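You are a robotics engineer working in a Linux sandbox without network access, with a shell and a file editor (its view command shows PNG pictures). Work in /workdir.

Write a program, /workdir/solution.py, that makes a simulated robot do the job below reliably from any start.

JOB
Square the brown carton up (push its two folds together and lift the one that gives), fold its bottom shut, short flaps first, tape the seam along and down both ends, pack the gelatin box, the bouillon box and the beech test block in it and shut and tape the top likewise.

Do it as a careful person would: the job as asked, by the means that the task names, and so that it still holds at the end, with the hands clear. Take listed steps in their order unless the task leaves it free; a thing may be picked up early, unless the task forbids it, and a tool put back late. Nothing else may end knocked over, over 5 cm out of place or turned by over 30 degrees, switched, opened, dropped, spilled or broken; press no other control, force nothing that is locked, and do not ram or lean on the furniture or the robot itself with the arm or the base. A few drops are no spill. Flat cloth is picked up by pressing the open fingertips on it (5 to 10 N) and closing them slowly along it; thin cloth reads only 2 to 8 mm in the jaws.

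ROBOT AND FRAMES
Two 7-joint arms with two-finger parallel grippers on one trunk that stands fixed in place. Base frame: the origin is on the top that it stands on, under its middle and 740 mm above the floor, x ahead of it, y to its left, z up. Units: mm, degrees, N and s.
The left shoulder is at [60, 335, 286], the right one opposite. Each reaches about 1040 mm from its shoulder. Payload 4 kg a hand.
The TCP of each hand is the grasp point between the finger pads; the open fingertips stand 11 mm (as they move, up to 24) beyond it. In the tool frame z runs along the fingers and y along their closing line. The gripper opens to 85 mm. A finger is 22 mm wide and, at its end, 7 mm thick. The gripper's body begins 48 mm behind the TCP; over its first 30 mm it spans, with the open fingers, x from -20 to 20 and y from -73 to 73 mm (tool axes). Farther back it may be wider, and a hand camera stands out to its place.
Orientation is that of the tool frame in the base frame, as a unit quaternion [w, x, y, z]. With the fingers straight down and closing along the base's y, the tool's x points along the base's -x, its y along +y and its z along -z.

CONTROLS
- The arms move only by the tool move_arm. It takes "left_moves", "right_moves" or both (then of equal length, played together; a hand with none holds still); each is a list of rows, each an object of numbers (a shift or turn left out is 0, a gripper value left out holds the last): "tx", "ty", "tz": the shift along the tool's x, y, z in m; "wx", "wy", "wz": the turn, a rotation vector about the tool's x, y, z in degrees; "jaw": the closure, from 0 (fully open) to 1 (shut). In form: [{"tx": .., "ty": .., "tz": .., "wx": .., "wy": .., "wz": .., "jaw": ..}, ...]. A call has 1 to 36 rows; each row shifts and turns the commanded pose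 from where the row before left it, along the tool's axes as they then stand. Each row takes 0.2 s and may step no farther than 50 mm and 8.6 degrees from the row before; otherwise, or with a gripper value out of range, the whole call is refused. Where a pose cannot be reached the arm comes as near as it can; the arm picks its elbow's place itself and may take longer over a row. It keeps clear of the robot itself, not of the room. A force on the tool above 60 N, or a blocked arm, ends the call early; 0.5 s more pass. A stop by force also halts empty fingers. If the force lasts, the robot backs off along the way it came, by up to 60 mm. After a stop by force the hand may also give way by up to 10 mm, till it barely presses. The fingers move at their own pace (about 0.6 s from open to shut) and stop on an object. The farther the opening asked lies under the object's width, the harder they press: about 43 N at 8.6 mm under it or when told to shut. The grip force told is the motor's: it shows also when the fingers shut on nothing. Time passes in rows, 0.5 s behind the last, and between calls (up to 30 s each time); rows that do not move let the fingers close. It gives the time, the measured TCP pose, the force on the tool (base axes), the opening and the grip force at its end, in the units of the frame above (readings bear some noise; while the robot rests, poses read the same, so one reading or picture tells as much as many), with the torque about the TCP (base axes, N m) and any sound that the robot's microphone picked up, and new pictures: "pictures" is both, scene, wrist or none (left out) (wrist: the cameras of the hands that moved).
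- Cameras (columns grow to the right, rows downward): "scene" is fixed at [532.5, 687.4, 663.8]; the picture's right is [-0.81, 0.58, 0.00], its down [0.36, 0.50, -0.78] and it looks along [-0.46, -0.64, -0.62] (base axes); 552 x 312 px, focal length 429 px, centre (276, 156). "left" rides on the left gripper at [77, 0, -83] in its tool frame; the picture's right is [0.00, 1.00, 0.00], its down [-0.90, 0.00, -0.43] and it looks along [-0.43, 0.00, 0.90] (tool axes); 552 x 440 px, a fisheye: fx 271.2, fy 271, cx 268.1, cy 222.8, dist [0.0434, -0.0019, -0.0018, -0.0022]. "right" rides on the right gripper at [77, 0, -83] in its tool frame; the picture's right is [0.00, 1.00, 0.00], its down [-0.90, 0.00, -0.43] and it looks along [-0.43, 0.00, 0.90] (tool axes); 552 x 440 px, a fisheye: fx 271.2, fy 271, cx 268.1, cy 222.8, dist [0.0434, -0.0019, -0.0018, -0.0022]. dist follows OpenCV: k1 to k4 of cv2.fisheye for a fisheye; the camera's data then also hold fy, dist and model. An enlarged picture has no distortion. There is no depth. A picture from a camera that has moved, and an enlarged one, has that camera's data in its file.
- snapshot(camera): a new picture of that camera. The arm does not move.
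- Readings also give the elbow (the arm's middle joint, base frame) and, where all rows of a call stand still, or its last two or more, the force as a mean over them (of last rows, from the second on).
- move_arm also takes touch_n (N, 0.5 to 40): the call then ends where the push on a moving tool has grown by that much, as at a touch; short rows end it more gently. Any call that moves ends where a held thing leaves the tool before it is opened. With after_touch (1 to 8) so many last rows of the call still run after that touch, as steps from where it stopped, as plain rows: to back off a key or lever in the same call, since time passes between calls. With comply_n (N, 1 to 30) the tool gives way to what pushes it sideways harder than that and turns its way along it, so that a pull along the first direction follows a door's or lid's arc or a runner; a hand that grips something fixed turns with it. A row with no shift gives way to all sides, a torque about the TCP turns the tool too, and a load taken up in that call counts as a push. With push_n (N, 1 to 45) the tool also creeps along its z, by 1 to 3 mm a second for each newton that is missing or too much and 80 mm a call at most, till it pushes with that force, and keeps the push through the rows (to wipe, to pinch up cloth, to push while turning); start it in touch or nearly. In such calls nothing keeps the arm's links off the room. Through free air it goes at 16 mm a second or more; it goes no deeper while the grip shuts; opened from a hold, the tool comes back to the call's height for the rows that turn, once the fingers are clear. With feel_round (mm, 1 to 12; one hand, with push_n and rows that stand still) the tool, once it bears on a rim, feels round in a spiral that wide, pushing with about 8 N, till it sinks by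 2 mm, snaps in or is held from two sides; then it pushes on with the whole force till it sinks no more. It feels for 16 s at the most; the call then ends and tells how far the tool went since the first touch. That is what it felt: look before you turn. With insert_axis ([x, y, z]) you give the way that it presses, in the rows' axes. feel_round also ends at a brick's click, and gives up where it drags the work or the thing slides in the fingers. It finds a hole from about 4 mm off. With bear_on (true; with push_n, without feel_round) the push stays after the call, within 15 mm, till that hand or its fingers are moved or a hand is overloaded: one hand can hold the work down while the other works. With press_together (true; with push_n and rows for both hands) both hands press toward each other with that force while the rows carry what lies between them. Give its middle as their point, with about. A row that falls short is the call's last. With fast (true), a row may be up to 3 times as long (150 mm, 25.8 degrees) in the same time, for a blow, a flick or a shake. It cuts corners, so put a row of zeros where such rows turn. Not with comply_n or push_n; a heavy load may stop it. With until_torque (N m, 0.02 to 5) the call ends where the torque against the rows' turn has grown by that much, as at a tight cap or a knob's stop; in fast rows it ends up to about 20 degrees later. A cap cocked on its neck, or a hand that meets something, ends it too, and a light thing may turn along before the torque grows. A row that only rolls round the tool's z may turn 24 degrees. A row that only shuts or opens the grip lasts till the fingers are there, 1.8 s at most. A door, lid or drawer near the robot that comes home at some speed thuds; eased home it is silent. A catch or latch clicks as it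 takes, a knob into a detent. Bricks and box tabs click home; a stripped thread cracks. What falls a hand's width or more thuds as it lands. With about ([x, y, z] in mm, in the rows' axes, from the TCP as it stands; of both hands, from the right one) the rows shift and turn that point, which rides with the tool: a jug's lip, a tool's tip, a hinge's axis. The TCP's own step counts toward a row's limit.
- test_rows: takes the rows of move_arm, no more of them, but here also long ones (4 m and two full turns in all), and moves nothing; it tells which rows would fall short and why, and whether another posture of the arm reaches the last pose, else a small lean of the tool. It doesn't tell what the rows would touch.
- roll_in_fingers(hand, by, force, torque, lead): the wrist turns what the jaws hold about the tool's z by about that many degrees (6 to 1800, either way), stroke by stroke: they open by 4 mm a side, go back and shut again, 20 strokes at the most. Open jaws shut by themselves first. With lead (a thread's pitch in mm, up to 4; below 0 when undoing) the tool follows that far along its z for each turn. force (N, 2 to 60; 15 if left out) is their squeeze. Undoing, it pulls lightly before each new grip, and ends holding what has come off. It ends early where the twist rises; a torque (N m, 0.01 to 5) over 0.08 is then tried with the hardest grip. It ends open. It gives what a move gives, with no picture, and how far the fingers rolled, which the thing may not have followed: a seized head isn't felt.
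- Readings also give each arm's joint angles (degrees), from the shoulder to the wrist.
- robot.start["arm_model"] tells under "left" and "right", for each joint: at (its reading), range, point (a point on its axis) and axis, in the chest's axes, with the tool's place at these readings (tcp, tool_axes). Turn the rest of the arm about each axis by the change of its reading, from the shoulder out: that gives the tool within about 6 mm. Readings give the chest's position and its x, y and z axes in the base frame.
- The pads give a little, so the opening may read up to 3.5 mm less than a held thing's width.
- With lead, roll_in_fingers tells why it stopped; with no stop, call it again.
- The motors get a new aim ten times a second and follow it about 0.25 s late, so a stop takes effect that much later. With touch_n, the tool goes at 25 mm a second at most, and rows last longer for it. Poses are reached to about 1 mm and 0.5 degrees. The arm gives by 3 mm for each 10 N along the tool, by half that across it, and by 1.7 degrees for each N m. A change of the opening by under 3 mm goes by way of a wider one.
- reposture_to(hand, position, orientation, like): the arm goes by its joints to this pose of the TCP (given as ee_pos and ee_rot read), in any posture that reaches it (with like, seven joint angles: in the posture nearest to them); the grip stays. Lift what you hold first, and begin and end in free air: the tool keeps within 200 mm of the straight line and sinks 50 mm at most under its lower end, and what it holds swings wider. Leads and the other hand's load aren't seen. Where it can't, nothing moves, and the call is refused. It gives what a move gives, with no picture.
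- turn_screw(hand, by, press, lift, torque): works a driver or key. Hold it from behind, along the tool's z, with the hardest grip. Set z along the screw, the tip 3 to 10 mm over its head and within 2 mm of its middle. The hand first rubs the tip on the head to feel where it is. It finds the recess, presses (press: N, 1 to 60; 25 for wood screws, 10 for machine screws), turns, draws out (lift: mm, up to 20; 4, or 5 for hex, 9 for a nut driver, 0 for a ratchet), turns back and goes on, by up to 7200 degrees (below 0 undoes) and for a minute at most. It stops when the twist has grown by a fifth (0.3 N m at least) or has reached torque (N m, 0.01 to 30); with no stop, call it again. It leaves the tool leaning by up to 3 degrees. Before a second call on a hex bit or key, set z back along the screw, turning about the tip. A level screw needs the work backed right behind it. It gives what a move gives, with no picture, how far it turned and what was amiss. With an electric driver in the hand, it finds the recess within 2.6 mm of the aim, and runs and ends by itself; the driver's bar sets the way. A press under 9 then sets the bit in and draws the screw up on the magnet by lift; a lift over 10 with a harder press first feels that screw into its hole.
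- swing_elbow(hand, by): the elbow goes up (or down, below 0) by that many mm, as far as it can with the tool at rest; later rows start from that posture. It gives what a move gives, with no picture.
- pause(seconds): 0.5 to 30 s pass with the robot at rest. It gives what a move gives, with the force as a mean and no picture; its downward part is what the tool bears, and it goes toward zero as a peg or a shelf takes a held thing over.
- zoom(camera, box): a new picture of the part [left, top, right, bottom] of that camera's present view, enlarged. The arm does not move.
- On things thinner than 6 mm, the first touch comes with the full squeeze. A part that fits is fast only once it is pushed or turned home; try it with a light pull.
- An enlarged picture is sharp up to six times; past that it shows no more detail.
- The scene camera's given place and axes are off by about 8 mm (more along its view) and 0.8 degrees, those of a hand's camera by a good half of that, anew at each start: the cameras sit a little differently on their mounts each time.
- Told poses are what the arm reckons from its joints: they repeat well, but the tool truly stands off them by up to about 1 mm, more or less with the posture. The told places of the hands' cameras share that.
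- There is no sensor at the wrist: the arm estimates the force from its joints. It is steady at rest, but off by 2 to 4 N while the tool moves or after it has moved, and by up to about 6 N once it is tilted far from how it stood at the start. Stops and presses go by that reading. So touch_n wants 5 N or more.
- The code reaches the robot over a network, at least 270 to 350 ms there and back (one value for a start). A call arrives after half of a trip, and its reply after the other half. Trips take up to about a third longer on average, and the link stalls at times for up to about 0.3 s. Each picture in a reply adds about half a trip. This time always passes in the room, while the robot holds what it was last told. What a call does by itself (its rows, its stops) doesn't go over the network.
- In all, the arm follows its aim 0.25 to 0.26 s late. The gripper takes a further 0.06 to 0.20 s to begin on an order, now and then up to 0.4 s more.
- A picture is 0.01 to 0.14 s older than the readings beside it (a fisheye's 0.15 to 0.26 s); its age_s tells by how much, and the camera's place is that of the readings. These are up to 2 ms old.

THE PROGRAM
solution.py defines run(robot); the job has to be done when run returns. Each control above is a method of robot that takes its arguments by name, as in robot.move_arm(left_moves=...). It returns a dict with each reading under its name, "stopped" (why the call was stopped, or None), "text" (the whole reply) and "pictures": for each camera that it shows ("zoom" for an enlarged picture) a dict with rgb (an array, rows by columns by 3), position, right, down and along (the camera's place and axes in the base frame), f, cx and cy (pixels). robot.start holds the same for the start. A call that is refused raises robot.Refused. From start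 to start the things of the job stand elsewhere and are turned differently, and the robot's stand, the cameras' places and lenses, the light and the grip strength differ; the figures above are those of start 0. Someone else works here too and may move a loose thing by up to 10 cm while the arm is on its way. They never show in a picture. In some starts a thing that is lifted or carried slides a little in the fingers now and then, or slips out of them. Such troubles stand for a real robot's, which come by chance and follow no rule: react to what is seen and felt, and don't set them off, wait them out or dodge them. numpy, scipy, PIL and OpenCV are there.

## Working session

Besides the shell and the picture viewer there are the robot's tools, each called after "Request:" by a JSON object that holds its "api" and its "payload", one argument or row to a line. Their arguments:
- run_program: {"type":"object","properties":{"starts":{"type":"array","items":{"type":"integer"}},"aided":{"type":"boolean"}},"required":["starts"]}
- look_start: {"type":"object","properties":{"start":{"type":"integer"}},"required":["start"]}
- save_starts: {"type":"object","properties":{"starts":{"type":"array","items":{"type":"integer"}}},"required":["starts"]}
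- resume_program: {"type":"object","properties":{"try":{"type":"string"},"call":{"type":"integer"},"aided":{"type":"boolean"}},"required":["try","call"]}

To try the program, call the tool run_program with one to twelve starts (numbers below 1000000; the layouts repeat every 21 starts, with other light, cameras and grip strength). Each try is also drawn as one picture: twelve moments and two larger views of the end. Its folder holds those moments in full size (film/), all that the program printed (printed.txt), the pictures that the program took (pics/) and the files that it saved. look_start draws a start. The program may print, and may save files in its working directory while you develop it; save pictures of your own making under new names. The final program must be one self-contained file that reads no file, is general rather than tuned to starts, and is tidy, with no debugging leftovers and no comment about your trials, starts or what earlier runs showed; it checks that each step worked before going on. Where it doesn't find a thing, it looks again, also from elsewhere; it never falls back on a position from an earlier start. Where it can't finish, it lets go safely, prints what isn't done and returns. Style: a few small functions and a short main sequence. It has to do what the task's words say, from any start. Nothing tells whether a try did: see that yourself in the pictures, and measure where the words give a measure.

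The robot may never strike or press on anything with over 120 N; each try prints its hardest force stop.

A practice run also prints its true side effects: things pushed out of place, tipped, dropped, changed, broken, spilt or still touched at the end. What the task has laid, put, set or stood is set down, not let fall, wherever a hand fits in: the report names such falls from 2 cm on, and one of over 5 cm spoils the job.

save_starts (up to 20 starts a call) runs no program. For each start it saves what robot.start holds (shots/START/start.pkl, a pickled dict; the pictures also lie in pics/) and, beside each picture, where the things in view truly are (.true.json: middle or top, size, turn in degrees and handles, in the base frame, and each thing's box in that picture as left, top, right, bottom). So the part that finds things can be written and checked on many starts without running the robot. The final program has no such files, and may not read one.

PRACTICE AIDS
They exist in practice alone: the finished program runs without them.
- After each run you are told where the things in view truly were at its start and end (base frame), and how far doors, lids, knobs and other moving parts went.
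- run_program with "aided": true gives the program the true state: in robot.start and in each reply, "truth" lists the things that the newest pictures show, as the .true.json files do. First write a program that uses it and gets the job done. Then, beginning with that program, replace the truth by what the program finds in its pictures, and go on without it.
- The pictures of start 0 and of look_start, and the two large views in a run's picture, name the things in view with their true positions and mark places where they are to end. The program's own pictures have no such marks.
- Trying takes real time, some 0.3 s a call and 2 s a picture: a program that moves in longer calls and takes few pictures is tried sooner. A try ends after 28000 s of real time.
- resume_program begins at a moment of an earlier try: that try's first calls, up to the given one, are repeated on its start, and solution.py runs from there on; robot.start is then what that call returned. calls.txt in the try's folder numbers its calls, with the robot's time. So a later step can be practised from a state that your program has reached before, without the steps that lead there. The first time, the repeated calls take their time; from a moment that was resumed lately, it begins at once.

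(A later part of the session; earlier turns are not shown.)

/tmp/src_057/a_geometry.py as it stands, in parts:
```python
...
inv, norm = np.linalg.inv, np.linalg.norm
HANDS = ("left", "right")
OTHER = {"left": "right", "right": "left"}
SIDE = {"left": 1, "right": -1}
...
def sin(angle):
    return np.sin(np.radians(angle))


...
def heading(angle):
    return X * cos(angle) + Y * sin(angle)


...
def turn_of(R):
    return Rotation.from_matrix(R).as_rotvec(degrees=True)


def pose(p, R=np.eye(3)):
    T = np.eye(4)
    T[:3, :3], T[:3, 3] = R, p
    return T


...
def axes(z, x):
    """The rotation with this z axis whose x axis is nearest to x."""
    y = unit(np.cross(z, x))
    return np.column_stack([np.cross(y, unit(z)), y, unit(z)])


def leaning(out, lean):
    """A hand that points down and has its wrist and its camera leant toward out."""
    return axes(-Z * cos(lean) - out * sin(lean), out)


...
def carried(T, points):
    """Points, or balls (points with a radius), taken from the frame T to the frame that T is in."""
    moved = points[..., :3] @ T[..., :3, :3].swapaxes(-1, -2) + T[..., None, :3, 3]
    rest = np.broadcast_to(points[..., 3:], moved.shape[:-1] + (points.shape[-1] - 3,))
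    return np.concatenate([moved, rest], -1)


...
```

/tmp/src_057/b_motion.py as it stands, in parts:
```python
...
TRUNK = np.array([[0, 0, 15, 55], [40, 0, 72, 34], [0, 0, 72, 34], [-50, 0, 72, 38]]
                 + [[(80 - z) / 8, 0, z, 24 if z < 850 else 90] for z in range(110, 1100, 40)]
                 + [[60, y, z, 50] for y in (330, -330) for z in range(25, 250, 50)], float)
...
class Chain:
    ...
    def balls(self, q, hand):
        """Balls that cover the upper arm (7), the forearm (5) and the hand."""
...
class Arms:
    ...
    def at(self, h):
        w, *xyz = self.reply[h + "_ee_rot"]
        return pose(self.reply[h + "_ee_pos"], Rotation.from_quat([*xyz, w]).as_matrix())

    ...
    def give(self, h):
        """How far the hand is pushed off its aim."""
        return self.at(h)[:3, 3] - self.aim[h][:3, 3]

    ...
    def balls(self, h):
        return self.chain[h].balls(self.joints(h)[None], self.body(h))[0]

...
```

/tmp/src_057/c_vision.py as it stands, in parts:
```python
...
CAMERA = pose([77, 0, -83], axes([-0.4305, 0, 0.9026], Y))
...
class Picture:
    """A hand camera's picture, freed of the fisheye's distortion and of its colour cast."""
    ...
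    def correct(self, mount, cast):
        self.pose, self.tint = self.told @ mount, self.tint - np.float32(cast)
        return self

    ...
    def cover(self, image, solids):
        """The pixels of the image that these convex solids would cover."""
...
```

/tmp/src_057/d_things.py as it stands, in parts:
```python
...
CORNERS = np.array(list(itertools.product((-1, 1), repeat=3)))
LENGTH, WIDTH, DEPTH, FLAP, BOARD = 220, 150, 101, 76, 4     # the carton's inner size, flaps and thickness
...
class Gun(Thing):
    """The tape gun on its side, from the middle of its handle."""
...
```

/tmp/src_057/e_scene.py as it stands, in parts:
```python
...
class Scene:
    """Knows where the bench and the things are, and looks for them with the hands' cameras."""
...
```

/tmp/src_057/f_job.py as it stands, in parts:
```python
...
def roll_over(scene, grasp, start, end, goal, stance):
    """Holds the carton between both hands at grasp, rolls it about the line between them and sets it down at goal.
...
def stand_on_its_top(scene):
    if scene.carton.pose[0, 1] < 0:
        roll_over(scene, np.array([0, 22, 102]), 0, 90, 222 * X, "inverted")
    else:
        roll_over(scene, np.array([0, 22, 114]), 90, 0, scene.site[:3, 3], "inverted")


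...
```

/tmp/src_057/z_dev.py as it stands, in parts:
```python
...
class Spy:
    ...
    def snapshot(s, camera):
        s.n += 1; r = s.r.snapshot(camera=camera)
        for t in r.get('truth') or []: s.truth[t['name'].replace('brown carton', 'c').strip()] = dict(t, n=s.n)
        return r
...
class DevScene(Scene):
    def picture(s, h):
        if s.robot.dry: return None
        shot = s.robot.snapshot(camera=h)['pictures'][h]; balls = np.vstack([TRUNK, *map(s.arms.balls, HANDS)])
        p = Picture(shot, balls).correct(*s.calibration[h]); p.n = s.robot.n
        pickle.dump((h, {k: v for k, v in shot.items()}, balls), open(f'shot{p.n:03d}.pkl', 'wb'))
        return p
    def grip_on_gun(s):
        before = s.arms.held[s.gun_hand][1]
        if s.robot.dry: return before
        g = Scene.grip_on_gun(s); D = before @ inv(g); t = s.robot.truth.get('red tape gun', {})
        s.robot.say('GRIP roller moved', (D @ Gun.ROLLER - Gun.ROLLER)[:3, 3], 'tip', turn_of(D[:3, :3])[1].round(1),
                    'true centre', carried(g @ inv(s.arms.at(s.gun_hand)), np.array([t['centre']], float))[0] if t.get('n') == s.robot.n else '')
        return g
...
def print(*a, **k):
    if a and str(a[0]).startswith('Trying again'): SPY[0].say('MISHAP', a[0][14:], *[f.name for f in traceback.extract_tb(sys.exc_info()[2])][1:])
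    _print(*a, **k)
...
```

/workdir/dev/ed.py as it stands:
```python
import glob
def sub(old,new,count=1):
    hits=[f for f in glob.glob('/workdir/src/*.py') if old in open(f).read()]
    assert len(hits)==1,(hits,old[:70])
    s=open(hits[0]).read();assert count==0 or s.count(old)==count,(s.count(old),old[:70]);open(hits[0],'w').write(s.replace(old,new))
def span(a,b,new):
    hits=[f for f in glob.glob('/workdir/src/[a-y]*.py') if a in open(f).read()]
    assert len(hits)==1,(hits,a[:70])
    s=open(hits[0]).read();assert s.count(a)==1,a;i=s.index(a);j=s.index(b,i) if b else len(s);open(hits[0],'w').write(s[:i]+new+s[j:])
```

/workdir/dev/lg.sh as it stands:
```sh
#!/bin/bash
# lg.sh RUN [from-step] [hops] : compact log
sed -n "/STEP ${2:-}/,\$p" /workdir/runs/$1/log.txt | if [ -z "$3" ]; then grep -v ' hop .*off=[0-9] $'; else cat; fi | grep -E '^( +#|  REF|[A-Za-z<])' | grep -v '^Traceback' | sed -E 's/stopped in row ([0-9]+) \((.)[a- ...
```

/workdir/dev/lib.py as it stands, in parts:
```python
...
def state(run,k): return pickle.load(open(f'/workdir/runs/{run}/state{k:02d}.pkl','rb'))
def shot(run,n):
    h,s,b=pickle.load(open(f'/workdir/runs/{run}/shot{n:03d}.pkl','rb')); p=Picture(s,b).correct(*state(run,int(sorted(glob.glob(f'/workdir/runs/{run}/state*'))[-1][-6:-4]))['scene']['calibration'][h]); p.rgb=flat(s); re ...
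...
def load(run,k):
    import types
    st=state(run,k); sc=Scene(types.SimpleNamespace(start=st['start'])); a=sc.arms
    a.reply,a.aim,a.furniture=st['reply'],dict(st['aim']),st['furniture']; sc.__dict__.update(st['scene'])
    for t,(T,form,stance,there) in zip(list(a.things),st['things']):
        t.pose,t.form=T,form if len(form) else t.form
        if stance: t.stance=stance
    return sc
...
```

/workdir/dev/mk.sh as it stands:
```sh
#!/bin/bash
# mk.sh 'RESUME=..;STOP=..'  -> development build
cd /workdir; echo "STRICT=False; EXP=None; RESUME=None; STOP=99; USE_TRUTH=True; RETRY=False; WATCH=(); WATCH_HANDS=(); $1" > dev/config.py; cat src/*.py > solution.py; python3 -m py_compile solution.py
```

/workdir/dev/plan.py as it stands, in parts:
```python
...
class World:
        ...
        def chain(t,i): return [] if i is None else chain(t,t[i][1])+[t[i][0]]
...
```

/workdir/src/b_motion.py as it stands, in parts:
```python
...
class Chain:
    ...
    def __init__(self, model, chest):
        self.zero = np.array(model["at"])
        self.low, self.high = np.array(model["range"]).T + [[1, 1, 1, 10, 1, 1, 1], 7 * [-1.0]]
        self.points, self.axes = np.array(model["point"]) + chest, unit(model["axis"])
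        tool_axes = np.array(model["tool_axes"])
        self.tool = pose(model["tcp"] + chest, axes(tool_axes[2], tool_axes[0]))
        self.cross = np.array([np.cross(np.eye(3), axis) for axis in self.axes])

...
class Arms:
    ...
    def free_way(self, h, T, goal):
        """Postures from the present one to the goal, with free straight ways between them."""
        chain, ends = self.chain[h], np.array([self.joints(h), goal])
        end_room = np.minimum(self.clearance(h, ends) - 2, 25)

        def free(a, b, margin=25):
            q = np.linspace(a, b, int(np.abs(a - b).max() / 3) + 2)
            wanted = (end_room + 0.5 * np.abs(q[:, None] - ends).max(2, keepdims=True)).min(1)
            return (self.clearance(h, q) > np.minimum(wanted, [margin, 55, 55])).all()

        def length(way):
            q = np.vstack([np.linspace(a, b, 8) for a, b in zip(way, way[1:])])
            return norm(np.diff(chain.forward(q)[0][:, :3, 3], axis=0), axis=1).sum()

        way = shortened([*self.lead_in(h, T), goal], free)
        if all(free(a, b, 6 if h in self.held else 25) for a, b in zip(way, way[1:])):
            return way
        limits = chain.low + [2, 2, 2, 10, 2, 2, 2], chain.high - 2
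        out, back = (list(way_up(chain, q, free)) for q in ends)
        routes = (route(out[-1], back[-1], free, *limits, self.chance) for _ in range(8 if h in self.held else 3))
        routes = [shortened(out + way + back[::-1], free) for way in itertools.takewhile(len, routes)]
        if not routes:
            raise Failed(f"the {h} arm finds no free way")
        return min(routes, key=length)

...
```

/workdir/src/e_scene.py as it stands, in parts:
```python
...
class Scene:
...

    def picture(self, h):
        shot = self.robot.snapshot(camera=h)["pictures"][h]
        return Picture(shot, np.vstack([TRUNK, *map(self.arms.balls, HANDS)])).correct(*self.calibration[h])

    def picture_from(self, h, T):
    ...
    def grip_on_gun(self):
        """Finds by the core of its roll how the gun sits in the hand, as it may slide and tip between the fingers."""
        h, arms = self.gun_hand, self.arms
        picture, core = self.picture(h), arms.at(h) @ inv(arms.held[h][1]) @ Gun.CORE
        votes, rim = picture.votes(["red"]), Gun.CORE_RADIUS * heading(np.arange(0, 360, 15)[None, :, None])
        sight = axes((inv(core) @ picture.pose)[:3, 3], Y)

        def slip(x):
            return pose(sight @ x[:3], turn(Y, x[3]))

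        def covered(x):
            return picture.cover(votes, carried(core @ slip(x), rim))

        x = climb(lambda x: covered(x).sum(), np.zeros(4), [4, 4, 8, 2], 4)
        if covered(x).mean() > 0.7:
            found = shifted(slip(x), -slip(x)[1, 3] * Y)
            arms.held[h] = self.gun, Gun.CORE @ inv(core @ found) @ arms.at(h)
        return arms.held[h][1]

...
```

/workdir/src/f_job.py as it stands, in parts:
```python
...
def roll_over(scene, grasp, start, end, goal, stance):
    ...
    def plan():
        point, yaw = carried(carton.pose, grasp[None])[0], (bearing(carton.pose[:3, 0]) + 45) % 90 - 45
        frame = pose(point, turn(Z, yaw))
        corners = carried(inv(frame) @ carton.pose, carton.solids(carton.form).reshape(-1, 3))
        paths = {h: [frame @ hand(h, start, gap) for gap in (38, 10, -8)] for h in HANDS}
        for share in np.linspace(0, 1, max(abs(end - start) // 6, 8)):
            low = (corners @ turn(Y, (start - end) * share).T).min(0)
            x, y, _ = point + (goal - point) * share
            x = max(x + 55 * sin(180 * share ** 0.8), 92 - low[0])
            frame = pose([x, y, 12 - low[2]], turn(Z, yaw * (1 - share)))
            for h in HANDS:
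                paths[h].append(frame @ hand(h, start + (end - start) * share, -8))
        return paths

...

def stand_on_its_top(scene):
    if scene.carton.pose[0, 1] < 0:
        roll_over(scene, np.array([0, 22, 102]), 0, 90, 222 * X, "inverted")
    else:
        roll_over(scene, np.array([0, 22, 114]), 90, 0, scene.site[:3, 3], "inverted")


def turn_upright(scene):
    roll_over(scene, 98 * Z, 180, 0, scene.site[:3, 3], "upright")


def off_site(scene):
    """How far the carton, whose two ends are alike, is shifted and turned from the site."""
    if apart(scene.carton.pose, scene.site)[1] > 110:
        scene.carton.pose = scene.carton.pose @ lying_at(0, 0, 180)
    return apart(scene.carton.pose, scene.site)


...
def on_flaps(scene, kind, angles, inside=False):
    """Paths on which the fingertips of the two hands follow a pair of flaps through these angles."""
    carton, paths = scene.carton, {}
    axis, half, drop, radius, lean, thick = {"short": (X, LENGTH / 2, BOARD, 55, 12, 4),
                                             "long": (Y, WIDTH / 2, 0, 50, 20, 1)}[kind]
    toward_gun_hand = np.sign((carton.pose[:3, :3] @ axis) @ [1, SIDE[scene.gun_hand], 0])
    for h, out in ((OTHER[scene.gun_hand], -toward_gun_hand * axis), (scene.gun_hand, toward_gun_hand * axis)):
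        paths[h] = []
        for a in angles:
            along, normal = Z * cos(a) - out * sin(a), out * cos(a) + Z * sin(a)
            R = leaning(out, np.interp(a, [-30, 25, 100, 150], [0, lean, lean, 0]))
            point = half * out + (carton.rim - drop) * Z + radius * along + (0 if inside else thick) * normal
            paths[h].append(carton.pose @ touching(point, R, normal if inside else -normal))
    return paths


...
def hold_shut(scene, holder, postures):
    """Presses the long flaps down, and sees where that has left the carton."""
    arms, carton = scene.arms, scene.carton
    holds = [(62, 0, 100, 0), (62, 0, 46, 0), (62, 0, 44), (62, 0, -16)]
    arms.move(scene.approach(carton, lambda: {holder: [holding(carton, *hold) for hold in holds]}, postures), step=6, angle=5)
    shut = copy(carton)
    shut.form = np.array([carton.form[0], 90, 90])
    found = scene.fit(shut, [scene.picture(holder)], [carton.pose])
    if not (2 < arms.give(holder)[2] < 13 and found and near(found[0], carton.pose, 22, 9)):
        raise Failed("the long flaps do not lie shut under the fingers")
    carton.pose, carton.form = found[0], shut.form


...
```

```bash
cd /workdir; dev/lg.sh 057_start27 8 | grep -v ' hop ' | sed -n '1,/MISHAP/p' | grep -A40 'STEP 10' | cut -c1-110 | tail -24; dev/lg.sh 057_start27 10 | grep -v ' hop ' | sed -n '/MISHAP/,$p' | head -12 | cut -c1-120; python3 - <<'E'
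exec(open('/workdir/dev/lib.py').read())
for r in (22,27,30,37,25,40):
    T,h=state(f'057_start{r}',1)['scene']['bench']; c=carried(T,CORNERS[::2]*h)[:,:2]; print(r,c[np.argsort(-c[:,0])[:3]].round().astype(int).tolist())
E
```

```text
 #223 t=682 l[148.6 -84.2 372.1] F[-6 -3 -6] w=22.4/27
 #224 t=684 l[153.6 -83.3 391.6] F[-5 -3 -7] w=22.4/27
 #225 t=686 l[161.7 -83.9 390.8] F[-8 -4 -4] w=22.7/26
 #226 t=687 l[161.9 -83.9 390.1] F[-8 -4 -2] w=23.0/27
 #227 t=689 l[205.7 -81.2 389.] F[-11 -7 -3] w=31.4/27
 #228 t=692 l[262.2 -73.3 388.4] F[-3 -3 1] w=22.1/27
 #229 t=694 l[262.3 -73.2 388.5] F[-3 -4 3] w=22.1/27
 #230 t=696 r[303.7 -100. 228.2] F[2 -1 -3] w=85.1/0
 #231 t=698 r[262.6 -135.1 215.8] F[2 -2 -1] w=16.6/0
 #232 t=700 r[262.6 -134.2 203.7] F[-1 -2 13] w=16.6/0
GRIP roller moved [0. 0. 0.] tip 0.0 true centre [88.8 17.4 39.5]
 #234 t=703 l[312.1 -68.8 383.] F[0 -2 -5] w=22.1/26
 #235 t=704 l[312.3 -69. 379.] F[1 -1 -5] w=22.1/27
 #236 t=705 l[313.1 -68.7 378.] F[2 -4 2] w=22.1/27
 #237 t=710 l[404.1 -60.6 356.2] F[-6 -4 0] w=23.0/27
 #238 t=714 l[490.6 -53.1 323.4] F[-4 -6 6] w=25.9/27
 #239 t=716 l[491.3 -53.2 324.5] F[-4 -6 4] w=25.9/27
 #240 t=719 l[512.7 -50.9 316.3] F[5 -8 11] w=25.9/26
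 #241 t=720 l[502.7 -52.3 316.6] F[5 -8 6] w=26.2/27
 #242 t=722 l[494.2 -51.6 317.5] F[11 -7 8] w=25.9/27
 #243 t=723 l[487.5 -52.6 318.6] F[12 -8 10] w=25.6/27
 #244 t=724 l[481.1 -53.3 320.2] F[13 -9 10] w=25.6/27
 #245 t=725 l[476.1 -52.8 320.] F[13 -8 12] w=25.6/27
MISHAP the roller does not bear on the carton. tape_seam finish press
MISHAP the roller does not bear on the carton. tape_seam finish press
 #246 t=728 r[297.2 -161.6 253.9] F[1 0 -1] w=16.6/0
 #248 t=732 r[350.1 -420.2 380.1] F[1 0 -2] w=84.8/0
GRIP roller moved [0. 0. 0.] tip 0.0 true centre [89. 16.4 37.4]
 #252 t=743 l[153.3 526.6 52.6] F[1 0 -3] w=22.1/27
 #253 t=746 l[154.1 526.9 32.6] F[1 0 -1] w=22.1/27 TOUCH l10
 #254 t=747 l[153.7 526.8 32.4] F[2 0 0] w=30.7/0
 #255 t=749 l[153.5 526.6 143.3] F[2 0 1] w=30.7/0
 #257 t=755 l[350.5 420.3 379.7] F[0 -1 0] w=85.1/0 r[350.1 -420.2 380.1] F[2 0 0] w=84.8/0
see carton [259, 261, 263, 265, 268, 270, 272, 274] ok=False q=[0.44, 0.06] 4.5s
see carton [277, 279, 281, 283] ok=False q=[0.54, 0.12] 2.7s
see carton [286, 288, 290, 292] ok=False q=[0.45, 0.01] 2.6s
22 [[328, 776], [328, -424], [-376, 776]]
27 [[328, 768], [328, -424], [-376, 768]]
30 [[328, 768], [328, -424], [-376, 768]]
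37 [[328, 768], [328, -424], [-384, 768]]
25 [[533, -69], [29, -566], [-309, 785]]
40 [[535, -72], [30, -570], [-283, 759]]
```

```bash
cd /workdir; dev/lg.sh 057_start27 9 | grep -v ' hop ' | sed -n '/STEP 10/,/#222/p' | cut -c1-120;  dev/lg.sh 057_start27 9 | grep -B1 'STEP 10' | head -1 | cut -c1-130; grep -H GRIP runs/057*/log.txt | sed -E 's/runs.057_start//; s/.log.txt:GRIP roller moved//; s/true centre//; s/ +/ /g; s/\[ /[/g' | tr '\n' ';'; cat > /tmp/a.py <<'E'
exec(open('/workdir/dev/lib.py').read())
import os
ns=[int(f[-7:-4]) for f in sorted(glob.glob('/workdir/runs/057_start27/shot*'))]; ns=[n for n in ns if 211<n<235][-3:]; print(ns)
cv2.imwrite('/tmp/s.png',np.hstack([cv2.resize(shot('057_start27',n).rgb[:,100:-100],None,fx=.7,fy=.7) for n in ns])[...,::-1])
E
python3 /tmp/a.py
```

```text
STEP 10 tape the bottom: call 200 clock 619 real 911
 #203 t=630 l[350. 420. 379.9] F[2 0 1] w=84.8/0 r[349.7 -420.1 379.6] F[2 1 -1] w=85.1/0
see tape gun [205] q=[0.89, -0.05] at [181.3 531.6] -170.0 [] ERR [1.8 2.7] -0.0
 #206 t=639 l[153.8 525.4 141.] F[1 0 0] w=54.1/0
 #207 t=644 l[153.2 526.7 31.] F[0 1 2] w=54.1/0
 #208 t=646 l[153.3 526.7 31.2] F[1 0 2] w=22.1/26
 #209 t=648 l[154. 526.8 141.8] F[1 2 -5] w=22.1/28
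see carton [211] q=[0.96, -0.04] at [236. -93.] -0.5 [89.2 90. 45.5] ERR [-2.7 -1.] -0.5 true [88.7 87.9 44.1]
 #212 t=661 r[304.1 -99.2 199.2] F[3 -1 29] w=86.1/1
GRIP roller moved [0. 0. 0.] tip 0.0 true centre [85.8 16.1 31.6]
 #219 t=675 l[114.6 -87.8 334.5] F[2 -2 -4] w=22.1/27
 #220 t=677 l[140.5 -84.9 333.6] F[-6 -2 -4] w=22.1/27
 #221 t=678 l[142.9 -84.7 333.2] F[-8 -3 -4] w=22.4/27
 #222 t=681 l[145.8 -84.7 371.7] F[-5 -2 -6] w=22.4/27
see carton [198, 200] q=[0.95, 0.0] at [238. -95.] -0.5 [88.2 90. 45.5] ERR [-0.7 -3.] -0.5 true [88.7 87.9 44.1]
22 [0. 0. 0.] tip 0.0 [94.8 17.3 29.1];22 [0. 0. 0.] tip 0.0 [94.3 17.3 29.5];22 [0. 0. 0.] tip 0.0 [93.2 17.5 24.3];22 [0. 0. 0.] tip 0.0 [87.9 17.3 28.7];22 [0. 0. 0.] tip 0.0 [88.5 17.9 28.3];22 [0. 0. 0.] tip 0.0 [99.6 16.7 27.4];25 [0. 0. 0.] tip 0.0 [80.9 17.1 29.1];25 [0. 0. 0.] tip 0.0 [81.5 17.3 29. ];25 [0. 0. 0.] tip 0.0 [81.3 16.6 29. ];25 [0. 0. 0.] tip 0.0 [83.4 16.8 29.3];25 [0. 0. 0.] tip 0.0 [83.6 16.9 28.1];25 [0. 0. 0.] tip 0.0 [83.8 16.8 29. ];26 [0. 0. 0.] tip 0.0 [83.8 16.9 25.7];26 [0. 0. 0.] tip 0.0 [84.2 17.8 26.5];26 [0. 0. 0.] tip 0.0 [85.2 17.3 27.4];27 [0. 0. 0.] tip 0.0 [85.8 16.1 31.6];27 [0. 0. 0.] tip 0.0 [88.8 17.4 39.5];27 [0. 0. 0.] tip 0.0 [89. 16.4 37.4];33 [0. 0. 0.] tip 0.0 [82.1 17.5 28.7];33 [0. 0. 0.] tip 0.0 [82.1 17.4 28.6];33 [0. 0. 0.] tip 0.0 [85.9 17.5 24.6];39 [0. 0. 0.] tip 0.0 [83.7 17. 28.5];39 [0. 0. 0.] tip 0.0 [83.1 17.3 27.8];39 [0. 0. 0.] tip 0.0 [83.6 16.8 28.8];40 [0. 0. 0.] tip 0.0 [83.5 17.9 28.4];40 [0. 0. 0.] tip 0.0 [83.4 18.1 28.8];40 [0. 0. 0.] tip 0.0 [83.7 17.5 28.1];[213, 218, 233]
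```

View /tmp/s.png

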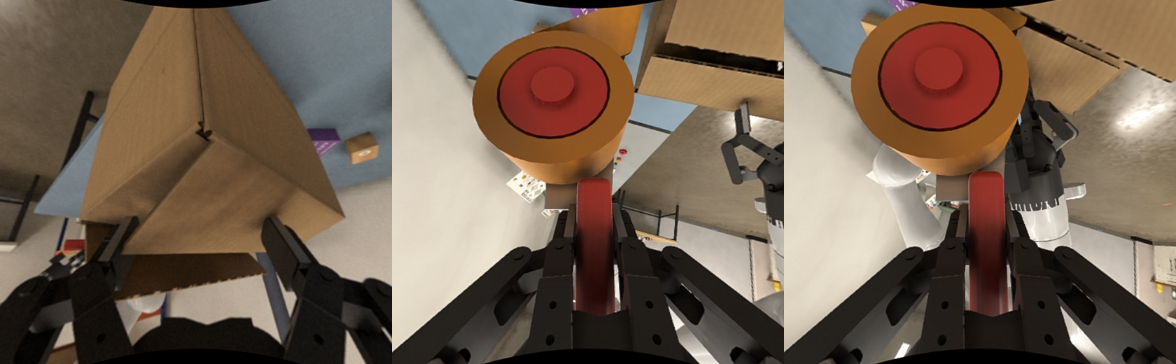

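```bash
cd /workdir; cat > dev/grip.py <<'E'
exec(open('/workdir/dev/lib.py').read())
import os,re
def cases():
    for f in sorted(glob.glob('/workdir/runs/'+sys.argv[1]+'/log.txt')):
        L=open(f).read().split('\n'); n=0
        for l in L:
            if m:=re.match(r'  #(\d+)',l): n=int(m[1])
            if l.startswith('GRIP'): yield f.split('/')[3],n+1,l
if __name__=='__main__':
  for run,n,l in list(cases())[::3]:
    p=shot(run,n); grip=pose([28,0,31],leaning(X,-45)); core=p.told@inv(CAMERA)@inv(grip)@Gun.CORE
    votes,rim=p.votes(['red']),37*heading(np.arange(0,360,15)[None,:,None]); c=p.cover(votes,carried(core,rim))
    print(run[-2:],n,round(c.mean(),2),round((c==0).mean(),2),np.round(100*np.median(p.cover(p.tint,carried(core,rim)),0)),end='; ')
E
python3 dev/grip.py '057*'; cat > /tmp/a.py <<'E'
exec(open('/workdir/dev/lib.py').read())
import re
ims=[]
for r in (22,27):
    L=open(f'/workdir/runs/057_start{r}/log.txt').read(); L=L[L.index('STEP 10'):]; n=int(re.search(r'see carton \[(\d+)\]',L)[1])
    ims+=[cv2.resize(shot(f'057_start{r}',k).rgb[:,120:-120],None,fx=.55,fy=.55) for k in (n,n+2)]
cv2.imwrite('/tmp/s.png',np.hstack(ims)[...,::-1])
E
python3 /tmp/a.py
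```

```text
22 194 0.0 1.0 [100. -16.]; 22 449 0.0 1.0 [103. -15.]; 25 244 0.0 1.0 [114. -21.]; 25 481 0.0 1.0 [113. -23.]; 26 232 0.0 1.0 [111. -20.]; 27 218 0.0 1.0 [110. -17.]; 33 279 0.0 1.0 [105. -19.]; 39 206 0.0 1.0 [114. -20.]; 40 239 0.0 1.0 [112. -15.]; 
```

View /tmp/s.png

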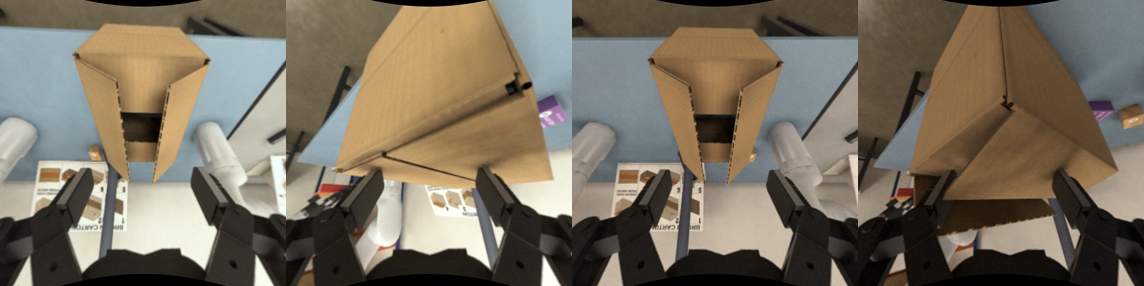

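```bash
cd /workdir; for r in 33 35 37; do echo "== $r"; dev/lg.sh 057_start$r 1 1 | grep -B3 'MISHAP\|^Failed' | grep -v '^--' | sed -E 's/; the commanded.*//; s/stopped.*held thing left.*/OUT/' | cut -c1-100; done; echo; for r in 28 30; do dev/lg.sh 057_start$r 1 | grep -m1 -B2 'MISHAP' | cut -c1-130; done; for r in 39 40; do dev/lg.sh 057_start$r 1 1 | grep -B1 'MISHAP' | grep -v '^--' | cut -c1-140| head -6; done; grep -h -B1 GRIP runs/057*/log.txt >/dev/null; grep -hE 'w=8[5-9]\.[0-9]/[1-9]' runs/057*/log.txt | grep -E ' (19|1[12])[0-9]\.[0-9 ]\]' | sed -E 's/.*F\[.* ([0-9-]+)\].*/\1/' | tr '\n' ' '
```

```text
== 33
 #235 t=774 l[-317.2 431.9 30.7] F[1 -2 3] w=54.5/0
 #236 t=776 l[-316.9 431.7 30.9] F[1 -3 3] w=22.0/26
 #237 t=779 l[-317. 431.8 138.2] F[1 -3 2] w=0.0/21 OUT
MISHAP the tape gun left the fingers. tape_seam pick_up shift move check_hold
 #449 t=1414 l[274.2 -89.4 133.3] F[1 -1 -1] w=24.4/0 r[174. -90.4 133.5] F[0 -1 1] w=25.2/0
 #450 t=1416 l[274.7 -89.2 233.1] F[0 -2 -1] w=24.4/0 r[173.8 -90.8 232.9] F[0 -1 2] w=25.2/0
 #451 t=1417 l[274.6 -89.3 232.6] F[1 -2 0] w=42.4/0 r[173.3 -90.8 233.] F[0 -1 2] w=42.0/0
MISHAP out of reach for the right and the left arm. fold_flaps bend_flaps approach reach best_postur
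 #484 t=1544 l[272.7 -90.1 133.9] F[1 -1 -1] w=24.8/0 r[173.6 -91.8 133.9] F[0 0 2] w=24.8/0
 #485 t=1546 l[272.4 -90.6 233.7] F[0 -1 -1] w=24.8/0 r[172.5 -91.8 234.] F[1 -2 3] w=24.8/0
 #486 t=1547 l[272.6 -90.5 233.3] F[-1 -1 0] w=42.0/0 r[172.8 -91.7 233.6] F[1 -1 2] w=42.0/0
MISHAP out of reach for the right and the left arm. fold_flaps bend_flaps approach reach best_postur
== 35
see carton [183] q=[0.95, 0.06] at [235. 77.] -87.5 [88.8 90. 44.] ERR [-3.6 0.1] 1.5 true [89.3 87.
 #184 t=572 l[231.3 7.1 193.5] F[3 -2 13] w=86.8/4
 #186 t=577 hop r[199 -544 395] q=[6 -49 40 116 16 69 34] off=1 OUT
MISHAP the tape gun left the fingers. tape_seam reach travel <genexpr> glide glide hop reposture che
 #224 t=704 hop r[254 -355 367] q=[70 -34 79 107 -6 94 41] off=1 
 #226 t=711 hop r[339 -149 380] q=[50 20 35 76 -14 111 -64] off=0 
see tape gun [221, 223, 225, 227] ok=False q=[0.0, 0.0] 1.8s
MISHAP the tape gun is nowhere to be seen. recover find_all find
== 37
 #30 t=109 l[111.9 -171. 32.] F[-1 0 1] w=43.2/13
 #31 t=111 l[112.1 -171. 141.5] F[-1 0 -1] w=43.2/13
 #32 t=114 hop l[16 -176 141] q=[61 55 -68 86 52 74 78] off=39 OUT
MISHAP the bouillon box left the fingers. set_aside shift_item put_down reach travel <genexpr> glide
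 #81 t=303 r[252.2 -211.1 35.3] F[1 1 2] w=60.4/9
 #82 t=306 r[252.3 -211.1 35.3] F[1 0 2] w=60.4/18
 #83 t=308 r[251.7 -212.1 133.] F[0 -1 1] w=53.5/0 OUT
MISHAP the beech test block left the fingers. recover set_aside shift_item pick_up shift move check_

 #47 t=167 r[188.4 42.3 31.1] F[1 0 0] w=43.2/0
 #48 t=168 r[188.4 42.3 31.1] F[0 0 0] w=39.9/0
MISHAP the fingers missed the bouillon box. set_aside shift_item pick_up
 #61 t=200 l[349.9 420.1 380.] F[0 -1 0] w=85.1/0 r[350.4 -419.9 380.1] F[-1 -1 1] w=85.1/0
see beech test block [63] q=[0.85, 0.0] at [291.5 -137.5] -57.0 [40. 60. 35.] ERR [1.5 -0.4] -1.0 true [40. 60. 35.]
MISHAP the beech test block is not where it was. set_aside shift_item pick_up approach
 #275 t=869 hop l[299 63 442] q=[-30 19 -90 80 6 90 -123] off=4 
MISHAP the right arm finds no free way. turn_upright roll_over look_at_carton picture_from reach travel free_way
 #322 t=1033 hop l[299 63 443] q=[-29 19 -90 80 6 91 -123] off=4 
MISHAP the right arm finds no free way. turn_upright roll_over look_at_carton picture_from reach travel free_way
 #462 t=1489 l[276.1 -89.8 233.] F[1 -1 1] w=42.5/0 r[175.4 -90.2 233.2] F[-1 -1 1] w=41.5/0 
MISHAP out of reach for the right and the left arm. fold_flaps bend_flaps approach reach best_postures
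STEP 3 move the beech test block out of the way: call 57 clock 214 real 346
MISHAP the left arm finds no free way. set_aside shift_item rest withdraw reach travel free_way
see bouillon box [381] q=[0.89, 0.0] at [225.5 -287.] 180.0 [75. 46. 32.] ERR [-0.5 -1.] 0.0 true [75. 46. 32.]
MISHAP no arm can reach the bouillon box. pack first
 #471 t=1502 l[228.7 -6.1 231.2] F[1 0 -1] w=42.0/0 r[228.9 -170.8 232.4] F[0 0 0] w=42.0/0
MISHAP the long flaps jam on the short ones. fold_flaps
16 12 12 11 16 29 14 13 15 13 
```

```bash
cd /workdir; python3 - <<'E'
import sys; sys.path.insert(0,'/workdir/dev')
from ed import *
sub('''np.array(model["range"]).T + [[1, 1, 1, 10, 1, 1, 1], 7 * [-1.0]]
''','''np.array(model["range"], float).T
        self.low[3] += 10                                       # the robot refuses a straight elbow
''')
sub('[2, 2, 2, 10, 2, 2, 2], chain.high - 2','[3, 3, 3, 10, 3, 3, 3], chain.high - 3')
span('''    axis, half, drop, radius, lean, thick =''','''        paths[h] = []''','''    axis, half, drop, radius, leans, thick = {"short": (X, LENGTH / 2, BOARD, 55, (12, 12), 4),
                                              "long": (Y, WIDTH / 2, 0, 50, (10, 26), 1)}[kind]
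    axis = axis * np.sign((carton.pose[:3, :3] @ axis) @ [1, SIDE[scene.gun_hand], 0])
    for h, out, lean in zip((OTHER[scene.gun_hand], scene.gun_hand), (-axis, axis), leans):
''')
span('''def stand_on_its_top(scene):''','''def off_site''','''def stand_on_its_top(scene):
    if scene.carton.stance != "lying":
        return
    if scene.carton.pose[0, 1] < 0:
        roll_over(scene, np.array([0, 28, 102]), 0, 90, 232 * X, "inverted")
    else:
        roll_over(scene, np.array([0, 22, 114]), 90, 0, scene.site[:3, 3], "inverted")


def turn_upright(scene):
    if scene.carton.stance != "upright":
        roll_over(scene, 98 * Z, 180, 0, scene.site[:3, 3], "upright")


''')
sub('x + 55 * sin(180 * share ** 0.8)','x + 55 * sin(180 * share) ** 0.7')
sub('''    def picture(self, h):
        shot = self.robot.snapshot(camera=h)["pictures"][h]
        return Picture(shot, np.vstack([TRUNK, *map(self.arms.balls, HANDS)])).correct(*self.calibration[h])
''','''    def picture(self, h, masked=True):
        shot = self.robot.snapshot(camera=h)["pictures"][h]
        robot_balls = np.vstack([TRUNK, *map(self.arms.balls, HANDS)]) if masked else TRUNK[:0]
        return Picture(shot, robot_balls).correct(*self.calibration[h])
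''')
sub('picture, core = self.picture(h),','picture, core = self.picture(h, masked=False),')
sub('def picture(s, h):','def picture(s, h, masked=True):')
sub('balls = np.vstack([TRUNK, *map(s.arms.balls, HANDS)])','balls = np.vstack([TRUNK, *map(s.arms.balls, HANDS)])[:999 * masked]')
sub('(62, 0, 46, 0), (62, 0, 44)','(62, 0, 24, 0), (62, 0, 22)')
sub('2 < arms.give(holder)[2] < 13','2 < arms.give(holder)[2] < 10.5')
sub('tries=4','tries=7')
E
sed -i 's/TAPED.., end/&/' src/z_dev.py; dev/mk.sh ''; cat > /tmp/a.py <<'E'
sys=__import__('sys'); sys.argv=['', '057*']; __name__='x'
exec(open('/workdir/dev/grip.py').read())
import types
for run,n,l in cases():
    h,s,b=pickle.load(open(f'/workdir/runs/{run}/shot{n:03d}.pkl','rb')); p=Picture(s,b[:0]).correct(*state(run,1)['scene']['calibration'][h])
    st=state(run,1)['start']; sc=Scene(types.SimpleNamespace(start=st)); c=st['pictures'][h]; cam=inv(sc.arms.at(h))@pose(c['position'],axes(c['along'],c['right']))
    T=p.told@inv(cam); sc.arms.at=lambda h:T; sc.picture=lambda h,masked:p; sc.gun_hand=h
    G=[pose([x,0,31],leaning(X,-lean)) for lean,x in ((45,28),(45,8),(52,-10),(58,-24),(68,-24),(25,28))]
    g0=min(G,key=lambda g:np.abs(b[:,None,:3]-carried(T@inv(g),sc.gun.balls())[:,:3]).sum(2).min(0).sum()); sc.arms.held[h]=sc.gun,g0
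    true=np.array(l.split('true centre')[1].strip(' []').split(),float); g=sc.grip_on_gun(); D=g0@inv(g)
    print(run[-2:],(true-[89.2,18.4,29])[::2].round(),'>',(carried(g@inv(g0),true[None])[0]-[89.2,18.4,29])[::2].round(),turn_of(D[:3,:3])[1].round(),end='; ')
E
python3 /tmp/a.py | sed -E 's/\.([] ])/\1/g; s/ +/ /g; s/\[ /[/g; s/\.0;/;/g'
```

```text
Traceback (most recent call last):
  File "/tmp/a.py", line 6, in <module>
    st=state(run,1)['start']; sc=Scene(types.SimpleNamespace(start=st)); c=st['pictures'][h]; cam=inv(sc.arms.at(h))@pose(c['position'],axes(c['along'],c['right']))
                                                                           ~~^^^^^^^^^^^^
KeyError: 'pictures'
```

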